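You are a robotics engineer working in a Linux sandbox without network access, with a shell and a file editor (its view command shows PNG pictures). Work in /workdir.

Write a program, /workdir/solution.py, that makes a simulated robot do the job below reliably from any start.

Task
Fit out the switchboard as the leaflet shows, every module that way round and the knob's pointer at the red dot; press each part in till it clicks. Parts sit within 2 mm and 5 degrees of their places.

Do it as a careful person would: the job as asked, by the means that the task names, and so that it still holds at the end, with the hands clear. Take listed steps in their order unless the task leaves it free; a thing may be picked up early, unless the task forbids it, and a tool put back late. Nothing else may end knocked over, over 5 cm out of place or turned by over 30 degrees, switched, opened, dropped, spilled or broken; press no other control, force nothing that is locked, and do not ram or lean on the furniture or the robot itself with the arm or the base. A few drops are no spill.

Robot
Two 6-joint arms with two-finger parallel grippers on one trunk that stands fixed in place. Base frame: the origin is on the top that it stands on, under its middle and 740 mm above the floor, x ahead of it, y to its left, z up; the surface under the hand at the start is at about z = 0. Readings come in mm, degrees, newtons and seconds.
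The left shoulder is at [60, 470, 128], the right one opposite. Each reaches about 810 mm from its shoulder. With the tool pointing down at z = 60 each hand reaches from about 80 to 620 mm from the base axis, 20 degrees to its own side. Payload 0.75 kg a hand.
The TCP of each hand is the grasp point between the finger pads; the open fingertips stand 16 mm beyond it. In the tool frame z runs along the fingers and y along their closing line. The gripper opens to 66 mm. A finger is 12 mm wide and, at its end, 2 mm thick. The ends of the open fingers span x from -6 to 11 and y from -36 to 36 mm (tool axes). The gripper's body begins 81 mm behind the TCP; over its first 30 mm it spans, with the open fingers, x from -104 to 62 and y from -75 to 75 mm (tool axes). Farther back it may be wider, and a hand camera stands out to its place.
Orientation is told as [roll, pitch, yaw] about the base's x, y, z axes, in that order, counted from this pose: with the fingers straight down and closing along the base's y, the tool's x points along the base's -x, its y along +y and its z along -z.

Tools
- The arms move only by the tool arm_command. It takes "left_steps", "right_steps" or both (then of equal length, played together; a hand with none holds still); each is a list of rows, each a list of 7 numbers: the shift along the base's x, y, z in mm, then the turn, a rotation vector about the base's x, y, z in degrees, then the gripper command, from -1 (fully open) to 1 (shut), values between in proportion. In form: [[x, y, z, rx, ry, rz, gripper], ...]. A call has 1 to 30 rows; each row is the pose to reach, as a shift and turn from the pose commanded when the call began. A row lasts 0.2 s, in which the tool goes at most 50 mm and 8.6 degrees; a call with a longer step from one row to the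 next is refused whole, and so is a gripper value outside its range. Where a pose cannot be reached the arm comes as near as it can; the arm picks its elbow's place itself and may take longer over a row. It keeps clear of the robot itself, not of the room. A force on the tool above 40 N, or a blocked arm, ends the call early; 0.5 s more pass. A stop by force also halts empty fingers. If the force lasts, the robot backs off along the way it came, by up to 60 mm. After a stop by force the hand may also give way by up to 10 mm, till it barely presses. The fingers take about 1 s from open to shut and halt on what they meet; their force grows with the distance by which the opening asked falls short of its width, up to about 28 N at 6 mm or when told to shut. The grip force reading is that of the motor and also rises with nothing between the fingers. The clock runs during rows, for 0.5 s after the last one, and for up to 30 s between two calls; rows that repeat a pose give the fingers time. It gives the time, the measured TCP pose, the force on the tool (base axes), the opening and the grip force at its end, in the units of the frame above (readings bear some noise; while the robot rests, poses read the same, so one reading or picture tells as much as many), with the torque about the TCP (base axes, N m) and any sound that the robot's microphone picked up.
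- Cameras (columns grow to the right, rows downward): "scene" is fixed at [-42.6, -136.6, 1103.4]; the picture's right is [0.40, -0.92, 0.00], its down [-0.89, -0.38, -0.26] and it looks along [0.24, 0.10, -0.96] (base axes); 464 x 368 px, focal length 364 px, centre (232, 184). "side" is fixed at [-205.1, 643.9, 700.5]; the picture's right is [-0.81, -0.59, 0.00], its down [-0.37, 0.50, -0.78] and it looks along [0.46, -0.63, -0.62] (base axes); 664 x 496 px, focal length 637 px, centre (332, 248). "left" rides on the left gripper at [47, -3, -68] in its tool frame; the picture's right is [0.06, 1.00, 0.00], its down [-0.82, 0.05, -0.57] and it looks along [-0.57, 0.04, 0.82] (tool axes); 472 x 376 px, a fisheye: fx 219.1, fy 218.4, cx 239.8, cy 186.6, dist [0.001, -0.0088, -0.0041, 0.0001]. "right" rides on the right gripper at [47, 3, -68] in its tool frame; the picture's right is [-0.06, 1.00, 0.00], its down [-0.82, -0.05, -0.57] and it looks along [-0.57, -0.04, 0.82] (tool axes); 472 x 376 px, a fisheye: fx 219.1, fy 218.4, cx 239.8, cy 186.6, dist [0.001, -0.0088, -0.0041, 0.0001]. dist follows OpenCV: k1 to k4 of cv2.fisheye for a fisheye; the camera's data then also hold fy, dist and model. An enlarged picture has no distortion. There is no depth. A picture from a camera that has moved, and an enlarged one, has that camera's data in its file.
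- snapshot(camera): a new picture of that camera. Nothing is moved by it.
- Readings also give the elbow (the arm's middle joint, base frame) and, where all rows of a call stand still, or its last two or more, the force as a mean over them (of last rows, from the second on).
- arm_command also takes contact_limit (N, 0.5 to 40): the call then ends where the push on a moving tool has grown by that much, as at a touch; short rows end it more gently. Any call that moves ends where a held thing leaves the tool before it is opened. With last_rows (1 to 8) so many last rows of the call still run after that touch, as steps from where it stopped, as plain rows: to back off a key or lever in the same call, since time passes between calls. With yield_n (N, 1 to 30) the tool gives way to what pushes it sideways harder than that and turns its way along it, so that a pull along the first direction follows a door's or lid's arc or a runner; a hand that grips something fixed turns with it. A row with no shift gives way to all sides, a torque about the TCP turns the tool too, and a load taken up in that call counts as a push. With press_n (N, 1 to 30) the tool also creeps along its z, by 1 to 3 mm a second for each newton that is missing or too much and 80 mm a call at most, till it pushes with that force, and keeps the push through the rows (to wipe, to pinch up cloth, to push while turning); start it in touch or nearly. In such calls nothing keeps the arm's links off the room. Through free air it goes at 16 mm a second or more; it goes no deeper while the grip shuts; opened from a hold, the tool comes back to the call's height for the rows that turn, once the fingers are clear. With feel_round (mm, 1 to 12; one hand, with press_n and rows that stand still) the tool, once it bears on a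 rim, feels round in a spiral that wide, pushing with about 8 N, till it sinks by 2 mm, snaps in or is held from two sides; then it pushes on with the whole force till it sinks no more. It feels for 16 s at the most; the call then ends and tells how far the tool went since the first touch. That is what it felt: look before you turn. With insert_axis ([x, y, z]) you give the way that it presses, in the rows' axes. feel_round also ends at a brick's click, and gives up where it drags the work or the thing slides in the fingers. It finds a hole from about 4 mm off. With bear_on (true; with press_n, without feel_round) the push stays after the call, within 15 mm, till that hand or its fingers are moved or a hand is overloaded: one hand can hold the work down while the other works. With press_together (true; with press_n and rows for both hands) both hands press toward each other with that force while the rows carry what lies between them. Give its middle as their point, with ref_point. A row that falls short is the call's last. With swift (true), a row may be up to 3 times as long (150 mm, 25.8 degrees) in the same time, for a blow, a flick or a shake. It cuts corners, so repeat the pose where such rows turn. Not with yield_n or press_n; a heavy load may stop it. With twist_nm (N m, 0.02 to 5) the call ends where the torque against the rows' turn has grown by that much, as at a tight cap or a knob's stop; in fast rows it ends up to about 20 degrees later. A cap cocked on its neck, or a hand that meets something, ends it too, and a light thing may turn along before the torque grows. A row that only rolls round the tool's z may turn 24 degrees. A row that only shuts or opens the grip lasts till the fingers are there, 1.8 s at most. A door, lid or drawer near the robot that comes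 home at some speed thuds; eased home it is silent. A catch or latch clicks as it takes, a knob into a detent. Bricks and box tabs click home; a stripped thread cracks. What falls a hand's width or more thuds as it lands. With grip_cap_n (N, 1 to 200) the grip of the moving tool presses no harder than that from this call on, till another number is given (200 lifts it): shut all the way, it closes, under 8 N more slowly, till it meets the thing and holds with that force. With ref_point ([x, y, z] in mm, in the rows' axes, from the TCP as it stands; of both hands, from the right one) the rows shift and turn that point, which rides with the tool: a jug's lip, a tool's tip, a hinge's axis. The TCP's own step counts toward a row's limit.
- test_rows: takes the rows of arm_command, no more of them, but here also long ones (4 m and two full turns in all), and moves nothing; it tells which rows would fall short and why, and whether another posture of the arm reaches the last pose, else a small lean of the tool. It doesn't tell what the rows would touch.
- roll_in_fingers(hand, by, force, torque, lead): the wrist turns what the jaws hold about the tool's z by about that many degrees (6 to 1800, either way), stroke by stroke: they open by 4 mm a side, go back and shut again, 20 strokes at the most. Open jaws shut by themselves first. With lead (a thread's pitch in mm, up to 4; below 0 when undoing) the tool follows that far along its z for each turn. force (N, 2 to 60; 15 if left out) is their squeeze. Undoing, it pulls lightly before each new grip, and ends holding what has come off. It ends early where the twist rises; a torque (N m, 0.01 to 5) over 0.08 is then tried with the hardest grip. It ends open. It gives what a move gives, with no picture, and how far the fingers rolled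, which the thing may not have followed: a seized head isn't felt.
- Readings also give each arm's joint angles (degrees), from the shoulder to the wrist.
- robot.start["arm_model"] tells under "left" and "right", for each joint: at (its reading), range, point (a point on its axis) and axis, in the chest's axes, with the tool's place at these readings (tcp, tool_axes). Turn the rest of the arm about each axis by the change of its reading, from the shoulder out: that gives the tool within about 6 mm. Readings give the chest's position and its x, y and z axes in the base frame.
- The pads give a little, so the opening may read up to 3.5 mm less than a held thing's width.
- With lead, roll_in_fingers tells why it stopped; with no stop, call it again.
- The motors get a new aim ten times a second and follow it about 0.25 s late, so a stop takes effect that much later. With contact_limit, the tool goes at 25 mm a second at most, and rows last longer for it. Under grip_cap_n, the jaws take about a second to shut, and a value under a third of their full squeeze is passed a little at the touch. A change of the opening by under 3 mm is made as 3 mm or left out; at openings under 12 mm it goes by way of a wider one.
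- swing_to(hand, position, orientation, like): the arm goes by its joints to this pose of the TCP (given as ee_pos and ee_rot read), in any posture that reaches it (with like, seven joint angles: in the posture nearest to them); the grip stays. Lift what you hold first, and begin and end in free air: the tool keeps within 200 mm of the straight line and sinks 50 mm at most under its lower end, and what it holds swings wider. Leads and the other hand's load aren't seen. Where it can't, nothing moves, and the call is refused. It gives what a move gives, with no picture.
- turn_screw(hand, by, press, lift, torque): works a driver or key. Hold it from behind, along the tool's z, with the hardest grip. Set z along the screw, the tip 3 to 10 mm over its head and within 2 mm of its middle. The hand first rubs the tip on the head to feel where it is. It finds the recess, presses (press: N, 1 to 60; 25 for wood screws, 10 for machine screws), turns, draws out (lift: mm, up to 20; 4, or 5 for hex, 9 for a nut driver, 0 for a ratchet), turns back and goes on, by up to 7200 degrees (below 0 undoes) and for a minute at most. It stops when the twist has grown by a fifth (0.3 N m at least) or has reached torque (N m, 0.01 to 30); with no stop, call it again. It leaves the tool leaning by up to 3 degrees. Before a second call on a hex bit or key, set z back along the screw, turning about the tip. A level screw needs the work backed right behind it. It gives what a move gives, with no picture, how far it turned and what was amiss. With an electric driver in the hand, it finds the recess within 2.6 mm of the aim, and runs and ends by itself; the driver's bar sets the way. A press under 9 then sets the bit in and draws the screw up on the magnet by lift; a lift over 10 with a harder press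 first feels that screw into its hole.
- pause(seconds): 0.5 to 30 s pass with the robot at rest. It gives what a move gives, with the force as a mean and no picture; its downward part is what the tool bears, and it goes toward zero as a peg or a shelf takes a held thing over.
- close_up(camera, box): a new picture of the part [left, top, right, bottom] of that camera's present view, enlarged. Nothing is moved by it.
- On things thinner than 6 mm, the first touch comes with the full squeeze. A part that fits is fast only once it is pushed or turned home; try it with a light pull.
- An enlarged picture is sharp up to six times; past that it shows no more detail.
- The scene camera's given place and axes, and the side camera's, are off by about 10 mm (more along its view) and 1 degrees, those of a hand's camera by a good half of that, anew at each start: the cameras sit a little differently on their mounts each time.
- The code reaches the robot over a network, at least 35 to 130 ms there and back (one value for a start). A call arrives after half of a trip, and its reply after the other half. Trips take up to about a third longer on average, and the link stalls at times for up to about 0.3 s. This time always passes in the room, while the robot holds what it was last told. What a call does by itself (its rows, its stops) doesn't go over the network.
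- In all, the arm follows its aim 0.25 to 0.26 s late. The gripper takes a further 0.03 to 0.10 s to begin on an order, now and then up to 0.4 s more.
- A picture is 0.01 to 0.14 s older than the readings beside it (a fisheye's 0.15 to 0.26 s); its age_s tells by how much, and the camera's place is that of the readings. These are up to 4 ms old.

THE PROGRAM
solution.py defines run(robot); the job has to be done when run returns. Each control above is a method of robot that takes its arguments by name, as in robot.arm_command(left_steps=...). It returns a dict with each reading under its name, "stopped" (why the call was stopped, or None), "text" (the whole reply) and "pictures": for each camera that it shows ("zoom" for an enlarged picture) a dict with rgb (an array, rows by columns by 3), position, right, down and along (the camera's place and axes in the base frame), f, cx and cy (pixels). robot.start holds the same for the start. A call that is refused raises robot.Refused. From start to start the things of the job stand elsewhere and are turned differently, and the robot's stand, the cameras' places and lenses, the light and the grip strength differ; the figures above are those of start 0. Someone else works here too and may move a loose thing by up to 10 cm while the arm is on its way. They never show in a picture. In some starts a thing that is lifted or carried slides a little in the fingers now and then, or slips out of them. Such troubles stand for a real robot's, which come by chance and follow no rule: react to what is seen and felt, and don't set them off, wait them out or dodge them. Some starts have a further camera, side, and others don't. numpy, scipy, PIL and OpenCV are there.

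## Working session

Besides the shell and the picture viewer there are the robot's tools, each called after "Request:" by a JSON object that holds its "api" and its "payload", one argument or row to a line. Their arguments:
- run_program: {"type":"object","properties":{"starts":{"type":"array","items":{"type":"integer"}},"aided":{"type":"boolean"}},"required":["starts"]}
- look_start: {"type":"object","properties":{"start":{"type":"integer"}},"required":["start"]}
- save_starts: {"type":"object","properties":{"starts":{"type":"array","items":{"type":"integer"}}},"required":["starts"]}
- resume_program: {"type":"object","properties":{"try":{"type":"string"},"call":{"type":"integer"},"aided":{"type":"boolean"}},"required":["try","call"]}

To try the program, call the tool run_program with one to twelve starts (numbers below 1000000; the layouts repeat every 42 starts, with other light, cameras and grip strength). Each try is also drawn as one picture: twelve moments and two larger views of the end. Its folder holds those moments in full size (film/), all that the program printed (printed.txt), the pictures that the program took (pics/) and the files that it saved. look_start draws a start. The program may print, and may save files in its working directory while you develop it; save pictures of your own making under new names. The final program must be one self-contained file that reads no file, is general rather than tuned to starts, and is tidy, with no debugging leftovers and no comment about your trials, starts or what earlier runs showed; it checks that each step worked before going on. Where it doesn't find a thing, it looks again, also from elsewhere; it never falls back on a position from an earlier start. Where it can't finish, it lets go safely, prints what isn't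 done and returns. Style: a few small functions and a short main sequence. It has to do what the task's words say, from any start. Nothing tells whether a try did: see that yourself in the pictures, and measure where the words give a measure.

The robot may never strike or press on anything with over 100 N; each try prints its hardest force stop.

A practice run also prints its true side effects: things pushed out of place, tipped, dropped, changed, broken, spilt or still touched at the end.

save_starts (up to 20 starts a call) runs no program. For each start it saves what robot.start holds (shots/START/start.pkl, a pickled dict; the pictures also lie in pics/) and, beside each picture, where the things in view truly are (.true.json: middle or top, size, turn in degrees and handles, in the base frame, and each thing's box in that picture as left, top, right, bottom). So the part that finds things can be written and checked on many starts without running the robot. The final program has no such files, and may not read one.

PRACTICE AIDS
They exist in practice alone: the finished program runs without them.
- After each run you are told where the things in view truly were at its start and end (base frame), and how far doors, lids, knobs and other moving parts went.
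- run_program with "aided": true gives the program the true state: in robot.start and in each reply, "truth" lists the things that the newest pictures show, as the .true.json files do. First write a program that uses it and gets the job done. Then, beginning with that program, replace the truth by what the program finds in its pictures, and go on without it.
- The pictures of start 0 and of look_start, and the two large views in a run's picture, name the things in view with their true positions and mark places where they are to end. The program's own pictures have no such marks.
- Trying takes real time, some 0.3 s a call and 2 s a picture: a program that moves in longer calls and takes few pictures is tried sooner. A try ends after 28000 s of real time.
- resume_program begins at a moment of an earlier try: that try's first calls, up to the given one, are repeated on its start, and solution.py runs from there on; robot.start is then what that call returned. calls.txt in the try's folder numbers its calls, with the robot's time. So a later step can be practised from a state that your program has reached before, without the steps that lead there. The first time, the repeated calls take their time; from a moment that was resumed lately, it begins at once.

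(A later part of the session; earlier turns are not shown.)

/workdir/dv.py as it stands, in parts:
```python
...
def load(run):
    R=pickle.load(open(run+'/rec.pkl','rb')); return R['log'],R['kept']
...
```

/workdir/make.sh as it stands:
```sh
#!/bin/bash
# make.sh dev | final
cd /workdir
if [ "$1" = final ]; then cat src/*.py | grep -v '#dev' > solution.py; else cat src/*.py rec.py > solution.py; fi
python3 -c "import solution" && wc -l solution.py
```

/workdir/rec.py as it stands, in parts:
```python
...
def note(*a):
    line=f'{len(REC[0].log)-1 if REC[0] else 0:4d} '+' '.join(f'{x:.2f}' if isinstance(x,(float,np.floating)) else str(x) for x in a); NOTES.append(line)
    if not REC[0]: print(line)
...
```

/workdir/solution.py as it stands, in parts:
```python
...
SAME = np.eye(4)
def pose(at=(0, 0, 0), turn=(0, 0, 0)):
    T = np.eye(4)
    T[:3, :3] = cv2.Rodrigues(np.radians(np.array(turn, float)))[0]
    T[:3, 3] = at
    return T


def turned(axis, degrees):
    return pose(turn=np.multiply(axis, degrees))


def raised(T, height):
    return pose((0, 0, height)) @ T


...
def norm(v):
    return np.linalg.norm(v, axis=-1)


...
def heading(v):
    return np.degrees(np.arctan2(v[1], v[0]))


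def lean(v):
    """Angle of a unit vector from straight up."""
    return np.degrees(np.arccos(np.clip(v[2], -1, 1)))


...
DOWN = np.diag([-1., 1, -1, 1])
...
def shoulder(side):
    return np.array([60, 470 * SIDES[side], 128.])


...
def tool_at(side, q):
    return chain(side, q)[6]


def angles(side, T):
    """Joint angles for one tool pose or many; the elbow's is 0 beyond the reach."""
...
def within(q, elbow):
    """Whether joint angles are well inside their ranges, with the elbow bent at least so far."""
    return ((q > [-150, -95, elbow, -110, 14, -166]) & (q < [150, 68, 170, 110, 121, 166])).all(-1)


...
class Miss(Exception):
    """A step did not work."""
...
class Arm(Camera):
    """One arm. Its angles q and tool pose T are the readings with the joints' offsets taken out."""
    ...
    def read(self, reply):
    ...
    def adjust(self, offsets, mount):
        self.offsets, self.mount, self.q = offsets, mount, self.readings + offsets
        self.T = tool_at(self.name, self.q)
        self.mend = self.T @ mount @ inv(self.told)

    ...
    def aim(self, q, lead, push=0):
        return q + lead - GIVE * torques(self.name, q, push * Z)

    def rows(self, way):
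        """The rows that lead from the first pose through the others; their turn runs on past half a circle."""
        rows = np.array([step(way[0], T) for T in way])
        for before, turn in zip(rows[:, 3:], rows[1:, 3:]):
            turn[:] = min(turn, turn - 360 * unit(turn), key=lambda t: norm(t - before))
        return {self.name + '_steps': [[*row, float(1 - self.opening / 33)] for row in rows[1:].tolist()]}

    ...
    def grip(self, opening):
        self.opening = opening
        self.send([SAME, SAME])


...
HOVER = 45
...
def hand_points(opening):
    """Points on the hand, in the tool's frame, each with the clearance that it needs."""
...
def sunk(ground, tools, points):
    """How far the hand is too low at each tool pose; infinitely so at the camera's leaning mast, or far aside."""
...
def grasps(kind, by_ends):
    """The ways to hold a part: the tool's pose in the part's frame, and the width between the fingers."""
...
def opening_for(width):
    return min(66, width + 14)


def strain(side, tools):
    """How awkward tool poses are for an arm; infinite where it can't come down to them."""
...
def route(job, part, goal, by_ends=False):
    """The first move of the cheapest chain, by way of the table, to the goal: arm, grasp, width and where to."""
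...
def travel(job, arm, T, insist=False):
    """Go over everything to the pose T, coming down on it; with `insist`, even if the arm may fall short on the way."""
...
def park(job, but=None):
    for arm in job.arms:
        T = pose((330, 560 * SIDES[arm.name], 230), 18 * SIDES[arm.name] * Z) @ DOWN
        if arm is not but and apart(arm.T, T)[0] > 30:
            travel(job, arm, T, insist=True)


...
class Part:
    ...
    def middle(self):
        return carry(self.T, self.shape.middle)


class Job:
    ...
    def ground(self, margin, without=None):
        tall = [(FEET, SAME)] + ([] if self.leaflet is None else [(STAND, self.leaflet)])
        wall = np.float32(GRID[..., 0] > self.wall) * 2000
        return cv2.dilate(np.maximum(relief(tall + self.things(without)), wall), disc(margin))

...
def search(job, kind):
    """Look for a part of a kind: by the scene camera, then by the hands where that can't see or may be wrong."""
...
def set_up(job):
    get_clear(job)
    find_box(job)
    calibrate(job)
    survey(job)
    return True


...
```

Request:
{"api": "run_program", "payload": {
  "starts": [168],
  "aided": true
}}

```text
start 168: the program ran to its end; ended at 126 s after 125 calls; force stops 0; side effects: none; picture: runs/032_start168/film.png
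truly, at the start (base frame, mm): switch box middle [201.0, -34.0, 20.0], turned -85.0 degrees; light switch module middle [118.0, -209.0, 15.0], turned -59.0 degrees; light switch module middle [351.0, 18.0, 15.0], turned -84.0 degrees; light switch module middle [134.0, 293.0, 10.0], turned 96.0 degrees; bell push module middle [242.0, -316.0, 10.0], turned -103.0 degrees; light switch module middle [-60.0, 76.0, 10.0], turned -67.0 degrees; light switch module middle [158.0, -288.0, 10.0], turned 132.0 degrees; fan regulator module middle [253.0, 279.0, 20.0], turned 45.0 degrees; fuse module middle [-49.0, -135.0, 15.0], turned -58.0 degrees; power switch module middle [239.0, 169.0, 10.0], turned 12.0 degrees; socket module middle [235.0, -227.0, 15.0], turned -85.0 degrees; power switch module middle [168.0, -383.0, 15.0], turned -72.0 degrees; socket module middle [165.0, 138.0, 15.0], turned -94.0 degrees; regulator knob middle [60.0, -323.0, 9.0], turned -46.0 degrees; cover frame middle [380.0, 260.0, 9.0], turned -81.0 degrees; cover frame middle [367.0, -331.0, 12.0], turned -104.0 degrees
truly, at the end (base frame, mm): switch box middle [201.0, -34.0, 20.0], turned -85.0 degrees; light switch module middle [118.0, -209.0, 15.0], turned -59.0 degrees; light switch module middle [351.0, 18.0, 15.0], turned -84.0 degrees; light switch module middle [134.0, 293.0, 10.0], turned 96.0 degrees; bell push module middle [242.0, -316.0, 10.0], turned -103.0 degrees; light switch module middle [-60.0, 76.0, 10.0], turned -67.0 degrees; light switch module middle [158.0, -288.0, 10.0], turned 132.0 degrees; fan regulator module middle [253.0, 279.0, 20.0], turned 45.0 degrees; fuse module middle [-49.0, -135.0, 15.0], turned -58.0 degrees; power switch module middle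 [239.0, 169.0, 10.0], turned 12.0 degrees; socket module middle [235.0, -227.0, 15.0], turned -85.0 degrees; power switch module middle [168.0, -383.0, 15.0], turned -72.0 degrees; socket module middle [165.0, 138.0, 15.0], turned -94.0 degrees; regulator knob middle [60.0, -323.0, 9.0], turned -46.0 degrees; cover frame middle [380.0, 260.0, 9.0], turned -81.0 degrees; cover frame middle [367.0, -331.0, 12.0], turned -104.0 degrees
real 150 cpu 46 fitted 0 misses 0
```

```bash
cd /workdir; ./make.sh final; grep -A70 " part " runs/032_start168/notes.txt | cut -c1-330 | awk 'NR<=8 || /try/ || / 0 \[/'
```

```text
1595 solution.py
  75 part [ 167.37 -382.37    0.15] -72.61 0.42
  75   route power right cost 2.20 4.60 lean 21.00 [ 306. -213.    0.]
  75 try 0 right 22.52 [ 171.11 -381.3    80.41] [-0.34 -0.1  -0.94] [ 31.49 -19.19 142.23   5.19  77.02  12.01] False
  76     0 [ 31.49 -19.19 142.23   5.19  77.02  12.01] every row is in reach
  77     30 [ 31.49 -22.74 138.5    5.09  84.27  12.67] every row is in reach
  78     60 [ 31.49 -25.36 134.28   5.06  91.08  13.27] every row is in reach
  79     100 [ 31.49 -27.54 127.95   5.13  99.56  14.03] every row is in reach
  80     150 [ 31.49 -28.51 119.03   5.37 109.41  14.97] every row is in reach
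  80 try 1 right 22.52 [ 174.53 -380.22   78.25] [-0.63 -0.2  -0.75] [ 28.14  -1.5  133.8    7.24  88.8    7.83] False
  81     0 [ 28.14  -1.5  133.8    7.24  88.8    7.83] right hand would fall short: row 26, 27 (row 26: the arm would meet the robot's body; short by 4.0 mm and 1.0 degrees; no clear posture reaches the last pose from here; it does with the tool turned by [-11.0, -2.0, 10.0] degrees about the base axes)
  85 try 2 right 22.52 [ 171.11 -381.3    80.41] [-0.34 -0.1  -0.94] [ 31.49 -19.19 142.23   5.19  77.02  12.01] False
  86     0 [ 31.49 -19.19 142.23   5.19  77.02  12.01] every row is in reach
  90 try 3 right 22.52 [ 174.53 -380.22   78.25] [-0.63 -0.2  -0.75] [ 28.14  -1.5  133.8    7.24  88.8    7.83] False
  91     0 [ 28.14  -1.5  133.8    7.24  88.8    7.83] right hand would fall short: row 26, 27 (row 26: the arm would meet the robot's body; short by 4.0 mm and 1.0 degrees; no clear posture reaches the last pose from here; it does with the tool turned by [-11.0, -2.0, 10.0] degrees about the base axes)
  95 try 4 right 22.52 [ 171.11 -381.3    80.41] [-0.34 -0.1  -0.94] [ 31.49 -19.19 142.23   5.19  77.02  12.01] False
  96     0 [ 31.49 -19.19 142.23   5.19  77.02  12.01] every row is in reach
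 100 try 5 right 22.52 [ 174.53 -380.22   78.25] [-0.63 -0.2  -0.75] [ 28.14  -1.5  133.8    7.24  88.8    7.83] False
 101     0 [ 28.14  -1.5  133.8    7.24  88.8    7.83] right hand would fall short: row 26, 27 (row 26: the arm would meet the robot's body; short by 4.0 mm and 1.0 degrees; no clear posture reaches the last pose from here; it does with the tool turned by [-11.0, -2.0, 10.0] degrees about the base axes)
 105 try 6 right 22.52 [ 171.11 -381.3    80.41] [-0.34 -0.1  -0.94] [ 31.49 -19.19 142.23   5.19  77.02  12.01] False
 106     0 [ 31.49 -19.19 142.23   5.19  77.02  12.01] every row is in reach
 110 try 7 right 22.52 [ 174.53 -380.22   78.25] [-0.63 -0.2  -0.75] [ 28.14  -1.5  133.8    7.24  88.8    7.83] False
 111     0 [ 28.14  -1.5  133.8    7.24  88.8    7.83] right hand would fall short: row 26, 27 (row 26: the arm would meet the robot's body; short by 4.0 mm and 1.0 degrees; no clear posture reaches the last pose from here; it does with the tool turned by [-11.0, -2.0, 10.0] degrees about the base axes)
 115 try 8 right 22.52 [ 171.11 -381.3    80.41] [-0.34 -0.1  -0.94] [ 31.49 -19.19 142.23   5.19  77.02  12.01] False
 116     0 [ 31.49 -19.19 142.23   5.19  77.02  12.01] every row is in reach
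 120 try 9 right 22.52 [ 174.53 -380.22   78.25] [-0.63 -0.2  -0.75] [ 28.14  -1.5  133.8    7.24  88.8    7.83] False
 121     0 [ 28.14  -1.5  133.8    7.24  88.8    7.83] right hand would fall short: row 26, 27 (row 26: the arm would meet the robot's body; short by 4.0 mm and 1.0 degrees; no clear posture reaches the last pose from here; it does with the tool turned by [-11.0, -2.0, 10.0] degrees about the base axes)
```

```bash
cd /workdir; cat > exp11.py <<'E'


def _probe(robot):
    job = Job(robot)
    set_up(job)
    keepers = [p for p in job.parts if p.kind in ('frame', 'knob', 'fuse') or (p.kind == 'power' and p.middle[1] < -300)]
    job.parts = keepers
    part = [p for p in keepers if p.kind == 'power'][0]
    note('part', part.T[:3, 3], heading(part.T[:3, 0]), lean(part.T[:3, 2]))
    place = [pl for k, pl in job.todo if k == 'power'][1]
    arm, grasp, width, stop = route(job, part, job.box @ place)
    T = raised(part.T @ grasp, HOVER)
    arm.opening = opening_for(width)
    n = [0]
    def reaches(path):
        aims, _ = arm.aims(path)
        way = [tool_at(arm.name, a) for a in aims[np.linspace(0, len(aims) - 1, min(31, len(aims))).astype(int)]]
        note('   ', len(way), robot.test_rows(**arm.rows(way))['text'][:300])
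        n[0] += 1
        if n[0] > 5: raise Miss('enough')
        return False
    arm.reaches = reaches
    with suppress(Miss):
        travel(job, arm, T)
    # which leans and heights the robot accepts there
    for grasp, width in grasps('power', False):
        G = part.T @ grasp
        if G[2, 2] > -0.63 or abs(G[2, 1]) > 0.5: continue
        q = angles(arm.name, G)
        if not within(q, 20): continue
        res = []
        for h in (45, 0):
            qa = angles(arm.name, raised(G, 200)); qe = angles(arm.name, raised(G, h))
            path = list(np.linspace(arm.q, qa, 24)[1:]) + [angles(arm.name, raised(G, x)) for x in np.linspace(200, h, 5)[1:]]
            aims, _ = arm.aims(path)
            way = [tool_at(arm.name, a) for a in aims[np.linspace(0, len(aims) - 1, min(31, len(aims))).astype(int)]]
            t = robot.test_rows(**arm.rows(way))['text']
            res.append('ok' if 'every row' in t else t[28:110])
        note('grasp', width, G[:3, 2], q.round(), 'strain', strain(arm.name, G[None])[0], 'sunk', float(sunk(job.ground(3, part), G[None], hand_points(opening_for(width)))[0]),
             float(sunk(job.ground(3, part), raised(G, 55)[None], hand_points(66))[0]), res)
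_run = _probe
E
cat src/*.py rec.py exp11.py > solution.py; python3 -c "import solution"
```

```text
(no output)
```

Request:
{"api": "run_program", "payload": {
  "starts": [168],
  "aided": true
}}

```text
start 168: the program ran to its end; ended at 122 s after 173 calls; force stops 0; side effects: none; picture: runs/033_start168/film.png
truly, at the start (base frame, mm): switch box middle [201.0, -34.0, 20.0], turned -85.0 degrees; light switch module middle [118.0, -209.0, 15.0], turned -59.0 degrees; light switch module middle [351.0, 18.0, 15.0], turned -84.0 degrees; light switch module middle [134.0, 293.0, 10.0], turned 96.0 degrees; bell push module middle [242.0, -316.0, 10.0], turned -103.0 degrees; light switch module middle [-60.0, 76.0, 10.0], turned -67.0 degrees; light switch module middle [158.0, -288.0, 10.0], turned 132.0 degrees; fan regulator module middle [253.0, 279.0, 20.0], turned 45.0 degrees; fuse module middle [-49.0, -135.0, 15.0], turned -58.0 degrees; power switch module middle [239.0, 169.0, 10.0], turned 12.0 degrees; socket module middle [235.0, -227.0, 15.0], turned -85.0 degrees; power switch module middle [168.0, -383.0, 15.0], turned -72.0 degrees; socket module middle [165.0, 138.0, 15.0], turned -94.0 degrees; regulator knob middle [60.0, -323.0, 9.0], turned -46.0 degrees; cover frame middle [380.0, 260.0, 9.0], turned -81.0 degrees; cover frame middle [367.0, -331.0, 12.0], turned -104.0 degrees
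truly, at the end (base frame, mm): switch box middle [201.0, -34.0, 20.0], turned -85.0 degrees; light switch module middle [118.0, -209.0, 15.0], turned -59.0 degrees; light switch module middle [351.0, 18.0, 15.0], turned -84.0 degrees; light switch module middle [134.0, 293.0, 10.0], turned 96.0 degrees; bell push module middle [242.0, -316.0, 10.0], turned -103.0 degrees; light switch module middle [-60.0, 76.0, 10.0], turned -67.0 degrees; light switch module middle [158.0, -288.0, 10.0], turned 132.0 degrees; fan regulator module middle [253.0, 279.0, 20.0], turned 45.0 degrees; fuse module middle [-49.0, -135.0, 15.0], turned -58.0 degrees; power switch module middle [239.0, 169.0, 10.0], turned 12.0 degrees; socket module middle [235.0, -227.0, 15.0], turned -85.0 degrees; power switch module middle [168.0, -383.0, 15.0], turned -72.0 degrees; socket module middle [165.0, 138.0, 15.0], turned -94.0 degrees; regulator knob middle [60.0, -323.0, 9.0], turned -46.0 degrees; cover frame middle [380.0, 260.0, 9.0], turned -81.0 degrees; cover frame middle [367.0, -331.0, 12.0], turned -104.0 degrees
real 153 cpu 40 fitted 0 misses 0
```

```bash
cd /workdir; ./make.sh final; grep -A70 " part " runs/033_start168/notes.txt | cut -c1-300 | sed 's/  */ /g'
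```

```text
1595 solution.py
 75 part [ 166.38 -382.28 0.15] -72.66 0.42
 75 route power right cost 3.60 4.10 lean 7.00 [ 306. -213. 0.]
 76 15 right hand would fall short: row 11, 12, 13, 14 (row 11: the arm would meet the robot's body; short by 10.0 mm and 1.0 degrees; no clear posture reaches the last pose from here; it does with the tool turned by [-29.0, -7.0, 3.0] degrees about the base axes)
 76 refused way right 0
 77 19 right hand would fall short: row 14, 15, 16, 17, 18 (row 14: the arm would meet the robot's body; short by 13.0 mm and 3.0 degrees; no clear posture reaches the last pose from here; it does with the tool turned by [-29.0, -7.0, 3.0] degrees about the base axes)
 77 refused way right 1
 78 18 right hand would fall short: row 14, 15, 16, 17 (row 14: the arm would meet the robot's body; short by 12.0 mm and 1.0 degrees; no clear posture reaches the last pose from here; it does with the tool turned by [-29.0, -7.0, 3.0] degrees about the base axes)
 78 refused way right 2
 79 25 right hand would fall short: row 21, 22, 23, 24 (row 21: the arm would meet the robot's body; short by 11.0 mm and 1.0 degrees; no clear posture reaches the last pose from here; it does with the tool turned by [-29.0, -7.0, 3.0] degrees about the base axes)
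 79 refused way right 3
 80 26 right hand would fall short: row 9, 22, 23, 24, 25 (row 9: the arm would meet the robot's body; short by 5.0 mm and 1.0 degrees; no clear posture reaches the last pose from here; it does with the tool turned by [-29.0, -7.0, 3.0] degrees about the base axes)
 80 refused way right 4
 81 23 right hand would fall short: row 19, 20, 21, 22 (row 19: the arm would meet the robot's body; short by 12.0 mm and 1.0 degrees; no clear posture reaches the last pose from here; it does with the tool turned by [-29.0, -7.0, 3.0] degrees about the base axes)
 83 grasp 45.14 [ 0.01 0. -1. ] [ 40. -31. 158. -0. 53. 112.] strain 1.32 sunk 40.58 -14.39 [" row 27, 28, 29, 30 (row 27: the arm would meet the robot's body; short by 5.0 mm ", " row 26, 27, 28, 29, 30 (row 26: the arm would meet the robot's body; short by 19."]
 85 grasp 45.14 [ 0.01 0. -1. ] [ 40. -31. 158. -0. 53. -68.] strain 1.31 sunk 40.58 -14.39 [" row 27, 28, 29, 30 (row 27: the arm would meet the robot's body; short by 5.0 mm ", " row 26, 27, 28, 29, 30 (row 26: the arm would meet the robot's body; short by 19."]
 87 grasp 45.14 [-0.03 0.12 -0.99] [ 29. -33. 159. 9. 52. 96.] strain 1.48 sunk 41.22 -13.76 [" row 27, 28, 29, 30 (row 27: the arm would meet the robot's body; short by 5.0 mm ", " row 26, 27, 28, 29, 30 (row 26: the arm would meet the robot's body; short by 21."]
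 89 grasp 45.14 [-0.03 0.12 -0.99] [ 29. -33. 159. 9. 52. -84.] strain 1.48 sunk 41.22 -13.76 [" row 27, 28, 29, 30 (row 27: the arm would meet the robot's body; short by 5.0 mm ", " row 26, 27, 28, 29, 30 (row 26: the arm would meet the robot's body; short by 21."]
 91 grasp 45.14 [ 0.04 -0.11 -0.99] [ 49. -28. 156. -7. 55. 126.] strain 1.24 sunk 41.19 -13.78 [" row 27, 28, 29, 30 (row 27: the arm would meet the robot's body; short by 6.0 mm ", " row 26, 27, 28, 29, 30 (row 26: the arm would meet the robot's body; short by 21."]
 93 grasp 45.14 [ 0.04 -0.11 -0.99] [ 49. -28. 156. -7. 55. -54.] strain 1.14 sunk 41.19 -13.78 [" row 27, 28, 29, 30 (row 27: the arm would meet the robot's body; short by 5.0 mm ", " row 26, 27, 28, 29, 30 (row 26: the arm would meet the robot's body; short by 21."]
 95 grasp 45.14 [-0.07 0.24 -0.97] [ 18. -33. 160. 18. 53. 79.] strain 1.63 sunk 41.78 -13.20 [" row 27, 28, 29, 30 (row 27: the arm would meet the robot's body; short by 5.0 mm ", " row 26, 27, 28, 29, 30 (row 26: the arm would meet the robot's body; short by 21."]
 97 grasp 45.14 [-0.07 0.24 -0.97] [ 18. -33. 160. 18. 53. -101.] strain 1.63 sunk 41.78 -13.20 [" row 27, 28, 29, 30 (row 27: the arm would meet the robot's body; short by 6.0 mm ", " row 26, 27, 28, 29, 30 (row 26: the arm would meet the robot's body; short by 22."]
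 99 grasp 45.14 [ 0.08 -0.23 -0.97] [ 56. -23. 154. -13. 58. 137.] strain 1.25 sunk 41.76 -13.22 [" row 27, 28, 29, 30 (row 27: the arm would meet the robot's body; short by 6.0 mm ", " row 26, 27, 28, 29, 30 (row 26: the arm would meet the robot's body; short by 22."]
 101 grasp 45.14 [ 0.08 -0.23 -0.97] [ 56. -23. 154. -13. 58. -43.] strain 0.96 sunk 41.76 -13.22 [" row 27, 28, 29, 30 (row 27: the arm would meet the robot's body; short by 5.0 mm ", " row 26, 27, 28, 29, 30 (row 26: the arm would meet the robot's body; short by 21."]
 103 grasp 45.14 [-0.1 0.35 -0.93] [ 6. -30. 161. 25. 56. 63.] strain 1.75 sunk 42.25 -12.73 [" row 27, 28, 29, 30 (row 27: the arm would meet the robot's body; short by 5.0 mm ", " row 26, 27, 28, 29, 30 (row 26: the arm would meet the robot's body; short by 21."]
 105 grasp 45.14 [-0.1 0.35 -0.93] [ 6. -30. 161. 25. 56. -117.] strain 1.76 sunk 42.25 -12.73 [" row 27, 28, 29, 30 (row 27: the arm would meet the robot's body; short by 7.0 mm ", " row 26, 27, 28, 29, 30 (row 26: the arm would meet the robot's body; short by 22."]
 107 grasp 45.14 [ 0.11 -0.34 -0.93] [ 63. -18. 152. -17. 62. 145.] strain 1.28 sunk 42.23 -12.74 [" row 27, 28, 29, 30 (row 27: the arm would meet the robot's body; short by 7.0 mm ", " row 26, 27, 28, 29, 30 (row 26: the arm would meet the robot's body; short by 22."]
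 109 grasp 45.14 [ 0.11 -0.34 -0.93] [ 63. -18. 152. -17. 62. -35.] strain 0.78 sunk 42.23 -12.74 [" row 27, 28, 29, 30 (row 27: the arm would meet the robot's body; short by 5.0 mm ", " row 26, 27, 28, 29, 30 (row 26: the arm would meet the robot's body; short by 19."]
 111 grasp 45.14 [-0.13 0.45 -0.88] [ -3. -26. 161. 31. 59. 50.] strain 1.80 sunk 42.63 -12.35 [" row 27, 28, 29, 30 (row 27: the arm would meet the robot's body; short by 5.0 mm ", " row 26, 27, 28, 29, 30 (row 26: the arm would meet the robot's body; short by 20."]
 113 grasp 45.14 [-0.13 0.45 -0.88] [ -3. -26. 161. 31. 59. -130.] strain 1.97 sunk 42.63 -12.35 [" row 27, 28, 29, 30 (row 27: the arm would meet the robot's body; short by 7.0 mm ", " row 26, 27, 28, 29, 30 (row 26: the arm would meet the robot's body; short by 22."]
 115 grasp 45.14 [ 0.14 -0.44 -0.88] [ 67. -12. 150. -20. 65. 152.] strain 1.31 sunk 42.62 -12.36 [" row 27, 28, 29, 30 (row 27: the arm would meet the robot's body; short by 9.0 mm ", " row 26, 27, 28, 29, 30 (row 26: the arm would meet the robot's body; short by 22."]
 117 grasp 45.14 [ 0.14 -0.44 -0.88] [ 67. -12. 150. -20. 65. -28.] strain 0.61 sunk 42.62 -12.36 [" row 27, 28, 29, 30 (row 27: the arm would meet the robot's body; short by 5.0 mm ", " row 26, 27, 28, 29, 30 (row 26: the arm would meet the robot's body; short by 19."]
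 119 grasp 45.14 [-0.17 0.55 -0.82] [-12. -20. 161. 35. 62. 38.] strain 1.79 sunk 42.91 -12.06 [" row 27, 28, 29, 30 (row 27: the arm would meet the robot's body; short by 4.0 mm ", " row 26, 27, 28, 29, 30 (row 26: the arm would meet the robot's body; short by 19."]
 121 grasp 45.14 [-0.17 0.55 -0.82] [ -12. -20. 161. 35. 62. -142.] strain 2.20 sunk 42.91 -12.06 [" row 27, 28, 29, 30 (row 27: the arm would meet the robot's body; short by 7.0 mm ", " row 26, 27, 28, 29, 30 (row 26: the arm would meet the robot's body; short by 22."]
 123 grasp 45.14 [ 0.18 -0.54 -0.82] [ 71. -6. 148. -21. 69. 157.] strain inf sunk 42.91 -12.07 [" row 27, 28, 29, 30 (row 27: the arm would meet the robot's body; short by 9.0 mm ", " row 26, 27, 28, 29, 30 (row 26: the arm would meet the robot's body; short by 23."]
 125 grasp 45.14 [ 0.18 -0.54 -0.82] [ 71. -6. 148. -21. 69. -23.] strain 0.45 sunk 42.91 -12.07 [" row 27, 28, 29, 30 (row 27: the arm would meet the robot's body; short by 5.0 mm ", " row 26, 27, 28, 29, 30 (row 26: the arm would meet the robot's body; short by 19."]
 127 grasp 45.14 [-0.2 0.64 -0.74] [-18. -13. 160. 37. 65. 29.] strain 1.71 sunk 51.38 -3.62 [" row 27, 28, 29, 30 (row 27: the arm would meet the robot's body; short by 4.0 mm ", " row 26, 27, 28, 29, 30 (row 26: the arm would meet the robot's body; short by 17."]
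 129 grasp 45.14 [-0.2 0.64 -0.74] [ -18. -13. 160. 37. 65. -151.] strain 2.40 sunk 47.36 -7.64 [" row 27, 28, 29, 30 (row 27: the arm would meet the robot's body; short by 7.0 mm ", " row 26, 27, 28, 29, 30 (row 26: the arm would meet the robot's body; short by 22."]
 131 grasp 45.14 [ 0.2 -0.64 -0.74] [ 74. -0. 145. -23. 73. 161.] strain inf sunk 43.09 -11.89 [" row 27, 28, 29, 30 (row 27: the arm would meet the robot's body; short by 9.0 mm ", " row 26, 27, 28, 29, 30 (row 26: the arm would meet the robot's body; short by 23."]
 133 grasp 45.14 [ 0.2 -0.64 -0.74] [ 74. -0. 145. -23. 73. -19.] strain 0.32 sunk 43.09 -11.89 [" row 27, 28, 29, 30 (row 27: the arm would meet the robot's body; short by 5.0 mm ", " row 26, 27, 28, 29, 30 (row 26: the arm would meet the robot's body; short by 19."]
 135 grasp 45.14 [-0.22 0.72 -0.65] [-23. -5. 159. 39. 68. 21.] strain 1.59 sunk 61.51 6.51 [" row 28, 29, 30 (row 28: the arm would meet the robot's body; short by 14.0 mm and", " row 26, 27, 28, 29, 30 (row 26: the arm would meet the robot's body; short by 17."]
 137 grasp 45.14 [-0.22 0.72 -0.65] [ -23. -5. 159. 39. 68. -159.] strain inf sunk 56.97 1.97 [" row 27, 28, 29, 30 (row 27: the arm would meet the robot's body; short by 7.0 mm ", " row 26, 27, 28, 29, 30 (row 26: the arm would meet the robot's body; short by 22."]
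 139 grasp 45.14 [ 0.23 -0.72 -0.66] [ 76. 6. 143. -24. 77. 164.] strain inf sunk 43.17 -11.80 [" row 27, 28, 29, 30 (row 27: the arm would meet the robot's body; short by 10.0 mm", " row 26, 27, 28, 29, 30 (row 26: the arm would meet the robot's body; short by 23."]
 141 grasp 45.14 [ 0.23 -0.72 -0.66] [ 76. 6. 143. -24. 77. -16.] strain 0.22 sunk 43.17 -11.80 [" row 27, 28, 29, 30 (row 27: the arm would meet the robot's body; short by 4.0 mm ", " row 26, 27, 28, 29, 30 (row 26: the arm would meet the robot's body; short by 19."]
 143 grasp 22.52 [ 0.01 0. -1. ] [ 40. -31. 158. -0. 53. 22.] strain 1.31 sunk 9.91 -45.05 [" row 28, 29, 30 (row 28: the arm would meet the robot's body; short by 6.0 mm and ", " row 26, 27, 28, 29, 30 (row 26: the arm would meet the robot's body; short by 16."]
 145 grasp 22.52 [ 0.01 0. -1. ] [ 40. -31. 158. -0. 53. -158.] strain inf sunk 102.64 47.64 ['ok', " row 27, 28, 29, 30 (row 27: the arm would meet the robot's body; short by 21.0 mm"]
 147 grasp 22.52 [-0.11 -0.03 -0.99] [ 36. -25. 154. 3. 57. 17.] strain 0.92 sunk -12.45 -56.62 [" row 28, 29, 30 (row 28: the arm would meet the robot's body; short by 12.0 mm and", " row 26, 27, 28, 29, 30 (row 26: the arm would meet the robot's body; short by 16."]
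 149 grasp 22.52 [-0.11 -0.03 -0.99] [ 36. -25. 154. 3. 57. -163.] strain inf sunk 90.33 35.33 ['ok', " row 27, 28, 29, 30 (row 27: the arm would meet the robot's body; short by 12.0 mm"]
 151 grasp 22.52 [ 0.12 0.04 -0.99] [ 44. -38. 162. -4. 49. 30.] strain 1.78 sunk 20.33 -34.64 [" row 28, 29, 30 (row 28: the arm would meet the robot's body; short by 6.0 mm and ", " row 26, 27, 28, 29, 30 (row 26: the arm would meet the robot's body; short by 9.0"]
 153 grasp 22.52 [ 0.12 0.04 -0.99] [ 44. -38. 162. -4. 49. -150.] strain 2.42 sunk 116.59 61.59 [" row 30 (row 30: the arm would meet the robot's body; short by 4.0 mm and 0.0 degr", " row 27, 28, 29, 30 (row 27: the arm would meet the robot's body; short by 25.0 mm"]
 155 grasp 22.52 [-0.23 -0.07 -0.97] [ 34. -18. 151. 4. 61. 14.] strain 0.60 sunk -18.43 -73.39 [" row 28, 29, 30 (row 28: the arm would meet the robot's body; short by 12.0 mm and", " row 26, 27, 28, 29, 30 (row 26: the arm would meet the robot's body; short by 14."]
 157 grasp 22.52 [ 0.24 0.08 -0.97] [ 52. -44. 165. -11. 47. 41.] strain 2.31 sunk 22.30 -32.67 [" row 28, 29, 30 (row 28: the arm would meet the robot's body; short by 7.0 mm and ", " row 26, 27, 28, 29, 30 (row 26: the arm would meet the robot's body; short by 10."]
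 159 grasp 22.52 [ 0.24 0.08 -0.97] [ 52. -44. 165. -11. 47. -139.] strain 2.64 sunk 132.00 77.00 [" row 29, 30 (row 29: the arm would meet the robot's body; short by 7.0 mm and 0.0 ", " row 26, 27, 28, 29, 30 (row 26: the arm would meet the robot's body; short by 3.0"]
 161 grasp 22.52 [-0.34 -0.1 -0.94] [ 32. -12. 147. 6. 65. 11.] strain 0.36 sunk -17.95 -72.91 [" row 28, 29, 30 (row 28: the arm would meet the robot's body; short by 10.0 mm and", " row 26, 27, 28, 29, 30 (row 26: the arm would meet the robot's body; short by 13."]
 163 grasp 22.52 [ 0.35 0.11 -0.93] [ 63. -50. 169. -21. 47. 58.] strain 2.91 sunk 60.19 5.19 [" row 28, 29, 30 (row 28: the arm would meet the robot's body; short by 8.0 mm and ", " row 26, 27, 28, 29, 30 (row 26: the arm would meet the robot's body; short by 11."]
 165 grasp 22.52 [ 0.35 0.11 -0.93] [ 63. -50. 169. -21. 47. -122.] strain 2.97 sunk 148.61 93.61 [" row 28, 29, 30 (row 28: the arm would meet the robot's body; short by 6.0 mm and ", " row 26, 27, 28, 29, 30 (row 26: the arm would meet the robot's body; short by 11."]
 167 grasp 22.52 [-0.44 -0.14 -0.89] [ 30. -6. 143. 6. 70. 9.] strain 0.18 sunk -17.56 -72.52 [" row 28, 29, 30 (row 28: the arm would meet the robot's body; short by 9.0 mm and ", " row 26, 27, 28, 29, 30 (row 26: the arm would meet the robot's body; short by 11."]
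 169 grasp 22.52 [-0.54 -0.17 -0.82] [ 29. 0. 140. 7. 74. 8.] strain 0.07 sunk -17.27 -72.23 [" row 28, 29, 30 (row 28: the arm would meet the robot's body; short by 7.0 mm and ", " row 26, 27, 28, 29, 30 (row 26: the arm would meet the robot's body; short by 9.0"]
 171 grasp 22.52 [-0.63 -0.2 -0.75] [ 28. 6. 137. 7. 79. 7.] strain 0.01 sunk -17.08 -72.04 [" row 28, 29, 30 (row 28: the arm would meet the robot's body; short by 6.0 mm and ", " row 26, 27, 28, 29, 30 (row 26: the arm would meet the robot's body; short by 8.0"]
 173 grasp 22.52 [-0.72 -0.22 -0.66] [ 28. 12. 133. 8. 83. 6.] strain 0.01 sunk -6.78 -61.78 [" row 28, 29, 30 (row 28: the arm would meet the robot's body; short by 3.0 mm and ", " row 26, 27, 28, 29, 30 (row 26: the arm would meet the robot's body; short by 6.0"]
```

```bash
cd /workdir; ls shots | wc -l; ls shots/0 shots/0/pics | head -20; python3 - <<'E'
import json,glob,numpy as np
rows=[]
for s in range(42):
    seen={}
    for f in glob.glob(f'shots/{s}/pics/*.true.json')+glob.glob(f'shots/{s}/*.true.json'):
        d=json.load(open(f))
        for t in (d if isinstance(d,list) else d.get('things',[])):
            m=t.get('middle') or t.get('top')
            if m: seen[(t['name'],round(m[0]),round(m[1]))]=m
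    for (n,x,y),m in seen.items():
        r=min(np.hypot(x-60,y-470),np.hypot(x-60,y+470)); rows.append((round(r),s,n,x,y,round(m[2]), round(np.degrees(np.arctan2(470-abs(y),x-60)))))
for r in sorted(rows)[:28]: print(r)
E
grep -h "calibrated" runs/033_start168/notes.txt runs/026_start84/notes.txt; grep -n "route power\|refused" runs/026_start84/notes.txt | head
```

```text
42
shots/0:
pics
start.pkl

shots/0/pics:
000_left.json
000_left.png
000_left.true.json
000_right.json
000_right.png
000_right.true.json
000_scene.json
000_scene.png
000_scene.true.json
000_side.json
000_side.png
000_side.true.json
  56 calibrated [189.11 -33.68  40.  ] -85.49 [-0.07  0.23 -0.05  0.43  0.11  2.55  0.89 -4.89  5.41 -0.01  0.26  0.1 ] [-0.05  0.02 -0.61  0.86  0.28 -3.86  1.56 -2.87  0.69  0.32 -0.   -0.15]
  51 calibrated [190.68 -34.66  40.  ] -85.30 [-0.03  0.22 -0.    0.5  -0.01  2.55 10.04 -5.34 -8.94  0.57 -0.35  0.1 ] [-0.13 -0.3  -0.18  0.78  0.25 -3.99 -2.15  3.4   1.3  -0.21  0.26 -0.16]
124: 214    refused grasp
343: 588   route power left cost 2.70 6.50 lean 49.00 [189. 216.   0.]
345: 594   route power left cost 1.70 6.50 lean 49.00 [189. 216.   0.]
350: 610   route power left cost 1.00 0.00 lean 0.00 direct
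352: 614   route power left cost 0.00 0.00 lean 0.00 direct
379: 651   route power right cost 2.20 4.00 lean 14.00 [ 150. -213.    0.]
380: 654    refused way right 0
381: 655    refused way right 1
382: 656    refused way right 2
383: 657    refused way right 4
```

```bash
cd /workdir; head -c 500 shots/0/pics/000_scene.true.json; echo; sed -n 379,520p runs/026_start84/notes.txt | grep -v "refused way" | head -32 | cut -c1-170; grep -c "refused way" runs/02[236]_*/notes.txt | awk -F: '$2>20'
```

```text
{"time_s": 0.0, "things": [{"name": "switch box", "centre": [201.0, -34.0, 20.0], "size": [240.0, 198.0, 40.0], "yaw": -85.0, "tilt": 0, "foot_top_z": [0.0, 40.0], "box": [185, 159, 278, 238]}, {"name": "light switch module", "centre": [118.0, -209.0, 15.0], "size": [22.0, 45.0, 29.0], "yaw": -59.0, "tilt": 0, "foot_top_z": [0.0, 29.0], "box": [270, 234, 280, 250]}, {"name": "light switch module", "centre": [351.0, 18.0, 15.0], "size": [22.0, 45.0, 29.0], "yaw": -84.0, "tilt": 0, "foot_top_z": [
 651   route power right cost 2.20 4.00 lean 14.00 [ 150. -213.    0.]
 667   inspect power 0.96 [ 0.83  1.42 -1.03 -0.57 -0.89 -0.01]
 667   route power right cost 1.20 4.00 lean 14.00 [ 150. -213.    0.]
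 668    refused grasp
 668   route power right cost 2.30 5.20 lean 35.00 [ 189. -213.    0.]
 672   inspect power 0.98 [-0.91 -0.65  0.75 -0.22  0.76  0.03]
 672   route power right cost 1.90 5.20 lean 35.00 [ 189. -213.    0.]
 676   down [ 0.39  0.24  0.21  0.11 -0.52 -0.1 ]
 677   gap 21.10 22.52
 682   poor hold 0.27
 682   hold 0.91 [ -6.6    0.53  -8.31  -0.45 -25.65  -0.3 ]
 682 MISS it has slid in the fingers 
 688 box [191.04 -34.56  38.33] -85.28 0.98
 690   frame 849 [811.94 340.22   5.93] 0.13
 691   lump scene [ 144 -615] fuse [ 146. -637.   15.] 180 -109 0.57
 692   on box power [ 24. -25.  54.] 84 0.45
 697   hold 0.78 [-0.16  0.26  0.48 -0.25  0.04  0.14]
 701   put [-0.   -0.23  0.99 -0.01 -0.    0.06] [2.2, -0.3, 11.0]
 703   route power right cost 1.40 6.60 lean 49.00 [ 306. -213.    0.]
 707   inspect power 0.80 [-0.8   0.59  0.95  0.45  0.33  0.88]
 707   route power right cost 1.20 6.60 lean 49.00 [ 306. -213.    0.]
 711   down [ 0.63  0.69  0.6  -0.04  0.21  0.03]
 712   gap 21.10 22.52
 717   hold 0.93 [ 2.14  0.12  0.54 -1.35  3.71 -1.46]
 721   put [ 0.05 -0.02  2.02  0.38  0.13  0.39] [-5.4, -5.7, 6.9]
 723   route power right cost 1.00 0.00 lean 0.00 direct
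 727   inspect power 0.95 [ 0.85 -0.6   1.38 -0.36 -0.87  0.19]
 727   route power right cost 0.00 0.00 lean 0.00 direct
 731   down [0.72 0.41 1.02 0.08 0.2  0.1 ]
 732   gap 44.00 45.14
 737   hold 0.89 [-0.24  0.08  0.17 -0.31 -0.15 -0.32]
 737   box 0.94 [-0.62  0.1   0.63  0.05 -0.48 -0.01]
```

```bash
cd /workdir; python3 - <<'E'
import json,glob,numpy as np
rows=[]
for s in range(42):
    seen={}
    for f in glob.glob(f'shots/{s}/pics/*.true.json'):
        for t in json.load(open(f))['things']:
            m=t.get('centre')
            if m: seen[(t['name'],round(m[0]),round(m[1]))]=m
    for (n,x,y),m in seen.items():
        r=min(np.hypot(x-60,y-470),np.hypot(x-60,y+470)); rows.append((round(r),s,n[:12],x,y,round(m[2]), round(np.degrees(np.arctan2(470-abs(y),x-60)))))
for r in sorted(rows)[:24]: print(r)
E
cat > exp12.py <<'E'


def _probe(robot):
    import re
    job = Job(robot)
    park(job)
    arm = job.arms[1]
    S = shoulder('right')
    def boundary(bearing, z, lean_, roll, opening, side_lean=0):
        """least radius of the TCP that the robot accepts"""
        arm.opening = opening
        u = np.array([np.cos(np.radians(bearing)), np.sin(np.radians(bearing)), 0])
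        R = turned(Z, bearing) @ turned(Y, lean_) @ turned(X, side_lean) @ turned(Z, roll) @ DOWN
        radii = np.linspace(200, 200 - 4 * 25, 26)
        tools = [pose(S * [1, 1, 0] + u * r + z * Z) @ R for r in radii]
        first = raised(tools[0], 60)
        lead = [tool_at('right', q) for q in np.linspace(arm.q, angles('right', first), 4)[1:]]
        way = [tool_at('right', arm.aimed)] + lead + tools
        t = robot.test_rows(**arm.rows(way))['text']
        m = re.search(r'row (\d+)', t)
        if not m: return '<100'
        k = int(m.group(1)) - 1 - len(lead)
        return f'{radii[max(k, 0)]:.0f}' + ('' if "body" in t else '!') + ('' if k > 0 else '+')
    for bearing in (0, 20, 40, 65, 90):
        for lean_, roll in ((0, 0), (21, 0), (42, 0), (21, 90)):
            note('bearing', bearing, 'lean', lean_, 'roll', roll, [boundary(bearing, z, lean_, roll, 36) for z in (20, 35, 60, 80, 100, 130)])
    for opening in (0, 20, 66):
        note('opening', opening, [boundary(40, z, 21, 0, opening) for z in (20, 35, 60, 80, 100, 130)], [boundary(40, z, 21, 90, opening) for z in (35, 80)])
    arm.grip(30)
    note('shut to 30', [boundary(40, z, 21, 0, 30) for z in (20, 35, 60, 80, 100, 130)], [boundary(40, z, 21, 90, 30) for z in (35, 80)])
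    arm.grip(0)
    note('shut', [boundary(40, z, 21, 0, 0) for z in (20, 35, 60, 80, 100, 130)], [boundary(40, z, 21, 90, 0) for z in (35, 80)])
_run = _probe
E
cat src/*.py rec.py exp12.py > solution.py; python3 -c "import solution"
```

```text
(132, 18, 'power switch', 179, -412, 10, 26)
(135, 1, 'power switch', 192, -496, 10, -11)
(138, 2, 'regulator kn', 173, -390, 9, 35)
(139, 0, 'power switch', 168, -383, 15, 39)
(143, 9, 'power switch', 93, 331, 10, 77)
(144, 1, 'light switch', 172, -379, 10, 39)
(144, 32, 'light switch', 144, -353, 10, 54)
(146, 32, 'light switch', 116, 335, 10, 67)
(147, 0, 'regulator kn', 60, -323, 9, 90)
(147, 24, 'regulator kn', 176, -380, 9, 38)
(148, 10, 'regulator kn', 164, -364, 9, 46)
(149, 31, 'regulator kn', 209, -469, 9, 0)
(149, 40, 'light switch', 154, 355, 10, 51)
(151, 37, 'power switch', 204, -425, 10, 17)
(152, 37, 'regulator kn', 206, -511, 9, -16)
(155, 37, 'light switch', 160, -351, 10, 50)
(157, 8, 'regulator kn', 159, -348, 9, 51)
(158, 3, 'power switch', 191, -381, 10, 34)
(158, 11, 'light switch', 5, 322, 10, 110)
(160, 38, 'power switch', 211, -417, 10, 19)
(161, 10, 'light switch', 31, 312, 10, 100)
(162, 9, 'power switch', 153, -337, 10, 55)
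(162, 16, 'power switch', 132, -325, 10, 64)
(163, 2, 'light switch', 198, 383, 10, 32)
```

Request:
{"api": "run_program", "payload": {
  "starts": [168],
  "aided": true
}}

```text
start 168: the program ran to its end; ended at 17 s after 166 calls; force stops 0; side effects: none; picture: runs/034_start168/film.png
truly, at the start (base frame, mm): switch box middle [201.0, -34.0, 20.0], turned -85.0 degrees; light switch module middle [118.0, -209.0, 15.0], turned -59.0 degrees; light switch module middle [351.0, 18.0, 15.0], turned -84.0 degrees; light switch module middle [134.0, 293.0, 10.0], turned 96.0 degrees; bell push module middle [242.0, -316.0, 10.0], turned -103.0 degrees; light switch module middle [-60.0, 76.0, 10.0], turned -67.0 degrees; light switch module middle [158.0, -288.0, 10.0], turned 132.0 degrees; fan regulator module middle [253.0, 279.0, 20.0], turned 45.0 degrees; fuse module middle [-49.0, -135.0, 15.0], turned -58.0 degrees; power switch module middle [239.0, 169.0, 10.0], turned 12.0 degrees; socket module middle [235.0, -227.0, 15.0], turned -85.0 degrees; power switch module middle [168.0, -383.0, 15.0], turned -72.0 degrees; socket module middle [165.0, 138.0, 15.0], turned -94.0 degrees; regulator knob middle [60.0, -323.0, 9.0], turned -46.0 degrees; cover frame middle [380.0, 260.0, 9.0], turned -81.0 degrees; cover frame middle [367.0, -331.0, 12.0], turned -104.0 degrees
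truly, at the end (base frame, mm): switch box middle [201.0, -34.0, 20.0], turned -85.0 degrees; light switch module middle [118.0, -209.0, 15.0], turned -59.0 degrees; light switch module middle [351.0, 18.0, 15.0], turned -84.0 degrees; light switch module middle [134.0, 293.0, 10.0], turned 96.0 degrees; bell push module middle [242.0, -316.0, 10.0], turned -103.0 degrees; light switch module middle [-60.0, 76.0, 10.0], turned -67.0 degrees; light switch module middle [158.0, -288.0, 10.0], turned 132.0 degrees; fan regulator module middle [253.0, 279.0, 20.0], turned 45.0 degrees; fuse module middle [-49.0, -135.0, 15.0], turned -58.0 degrees; power switch module middle [239.0, 169.0, 10.0], turned 12.0 degrees; socket module middle [235.0, -227.0, 15.0], turned -85.0 degrees; power switch module middle [168.0, -383.0, 15.0], turned -72.0 degrees; socket module middle [165.0, 138.0, 15.0], turned -94.0 degrees; regulator knob middle [60.0, -323.0, 9.0], turned -46.0 degrees; cover frame middle [380.0, 260.0, 9.0], turned -81.0 degrees; cover frame middle [367.0, -331.0, 12.0], turned -104.0 degrees
real 32 cpu 1 fitted 0 misses 0
```

```bash
cd /workdir; ./make.sh final; cat runs/034_start168/notes.txt | tr -d "'" | cut -c1-200
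```

```text
1595 solution.py
  10 bearing 0 lean 0 roll 0 [132, 132, 124, 120, 116, <100]
  16 bearing 0 lean 21 roll 0 [116, 120, 120, 120, 112, <100]
  22 bearing 0 lean 42 roll 0 [112, 120, 124, 124, 112, <100]
  28 bearing 0 lean 21 roll 90 [148, 148, 144, 144, 100, <100]
  34 bearing 20 lean 0 roll 0 [132, 132, 124, 120, 116, <100]
  40 bearing 20 lean 21 roll 0 [116, 120, 124, 124, 108, <100]
  46 bearing 20 lean 42 roll 0 [112, 124, 124, 124, 104, <100]
  52 bearing 20 lean 21 roll 90 [152, 152, 152, 148, 100, <100]
  58 bearing 40 lean 0 roll 0 [132, 128, 120, 116, 112, <100]
  64 bearing 40 lean 21 roll 0 [116, 120, 120, 120, 108, <100]
  70 bearing 40 lean 42 roll 0 [112, 120, 124, 124, <100, <100]
  76 bearing 40 lean 21 roll 90 [152, 152, 152, 152, 100, <100]
  82 bearing 65 lean 0 roll 0 [132, 132, 120, 116, 112, <100]
  88 bearing 65 lean 21 roll 0 [112, 116, 120, 120, 108, <100]
  94 bearing 65 lean 42 roll 0 [112, 120, 124, 124, 104, <100]
 100 bearing 65 lean 21 roll 90 [148, 148, 144, 144, 100, <100]
 106 bearing 90 lean 0 roll 0 [132, 132, 120, 116, 112, <100]
 112 bearing 90 lean 21 roll 0 [112, 116, 120, 120, 120, <100]
 118 bearing 90 lean 42 roll 0 [108, 120, 120, 120, 116, <100]
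 124 bearing 90 lean 21 roll 90 [148, 148, 144, 144, 100, <100]
 132 opening 0 [116, 120, 120, 120, 108, <100] [152, 152]
 140 opening 20 [116, 120, 120, 120, 108, <100] [152, 152]
 148 opening 66 [116, 120, 120, 120, 108, <100] [152, 152]
 157 shut to 30 [120, 124, 128, 128, 112, <100] [136, 136]
 166 shut [120, 124, 128, 128, 112, <100] [120, 120]
```

```bash
cd /workdir; cat > t23.py <<'E'
import pickle, numpy as np, cv2
from solution import *
np.set_printoptions(precision=1,suppress=True,linewidth=200)
L=pickle.load(open('runs/033_start168/rec.pkl','rb'))['log']
class R: start=L[0][2]
arm=Arm(R,'right'); print('bias',arm.bias)
last=[r for n,k,r in L if n=='arm_command'][-1]
arm.read(last); arm.adjust(np.array([-0.05,0.02,-0.61,0.86,0.28,-3.86]),SAME); arm.aimed=arm.aim(arm.readings,0)
S=shoulder('right'); rad=lambda T:(round(float(norm((T[:3,3]-S)[:2])),1),round(T[2,3],1))
P=pose((166.4,-382.3,0.15),-72.66*Z)
for a in (7,21,42):
  for g,w in grasps('power',False):
    G=P@g
    if w<30 and abs(lean(-G[:3,2])-a)<1 and G[0,2]<0 and abs(angles('right',G)[5])<90:
        for h in (45,0):
            path=[angles('right',raised(G,x)) for x in np.linspace(200,h,5)]
            aims,lead=arm.aims(path)
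            print(a,h,'true',rad(raised(G,h)),'readings',rad(tool_at('right',path[-1]-arm.offsets)),'no lead',rad(tool_at('right',arm.aim(path[-1]-arm.offsets,0))),'aim',rad(tool_at('right',aims[-1])),lead)
for i in (76,161): print(L[i][2]['text'][:200]); print(np.array(L[i][1]['right_steps'])[-6:,:3])
E
python3 t23.py
```

```text
bias [-0.2 -0.7 -0.2]
7 45 true (139.2, np.float64(81.1)) readings (136.4, np.float64(78.3)) no lead (138.6, np.float64(80.3)) aim (136.6, np.float64(77.3)) [ 0.1  0.6  0.4  0.1 -0.2 -0.2]
7 0 true (139.2, np.float64(36.1)) readings (135.8, np.float64(33.7)) no lead (138.2, np.float64(35.4)) aim (135.4, np.float64(32.6)) [ 0.1  0.6  0.4  0.1 -0.2 -0.2]
21 45 true (141.7, np.float64(80.4)) readings (138.4, np.float64(78.0)) no lead (140.4, np.float64(80.0)) aim (138.3, np.float64(77.1)) [ 0.1  0.6  0.4  0.1 -0.2 -0.2]
21 0 true (141.7, np.float64(35.4)) readings (137.9, np.float64(33.4)) no lead (140.2, np.float64(35.2)) aim (137.2, np.float64(32.5)) [ 0.1  0.6  0.4  0.1 -0.2 -0.2]
42 45 true (145.0, np.float64(78.2)) readings (141.3, np.float64(76.4)) no lead (143.1, np.float64(78.6)) aim (140.5, np.float64(75.8)) [ 0.1  0.7  0.4 -0.1 -0.2 -0.2]
42 0 true (145.0, np.float64(33.2)) readings (141.0, np.float64(31.9)) no lead (143.0, np.float64(34.0)) aim (139.9, np.float64(31.5)) [ 0.1  0.7  0.4  0.1 -0.2 -0.2]
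right hand would fall short: row 11, 12, 13, 14 (row 11: the arm would meet the robot's body; short by 10.0 mm and 1.0 degrees; no clear posture reaches the last pose from here; it does with the tool 
[[-134.3  173.1 -120.3]
 [-159.2  176.1 -137.8]
 [-159.8  175.7 -148.8]
 [-159.9  175.6 -153.8]
 [-160.   175.6 -156.3]
 [-160.1  175.5 -157.1]]
right hand would fall short: row 26, 27, 28, 29, 30 (row 26: the arm would meet the robot's body; short by 13.0 mm and 0.0 degrees; no clear posture reaches the last pose from here; it does with the t
[[-156.8  175.8 -102.7]
 [-158.2  176.1 -152.4]
 [-157.6  176.7 -177.6]
 [-158.3  176.2 -192.4]
 [-159.   175.7 -199.6]
 [-159.3  175.5 -201.9]]
```

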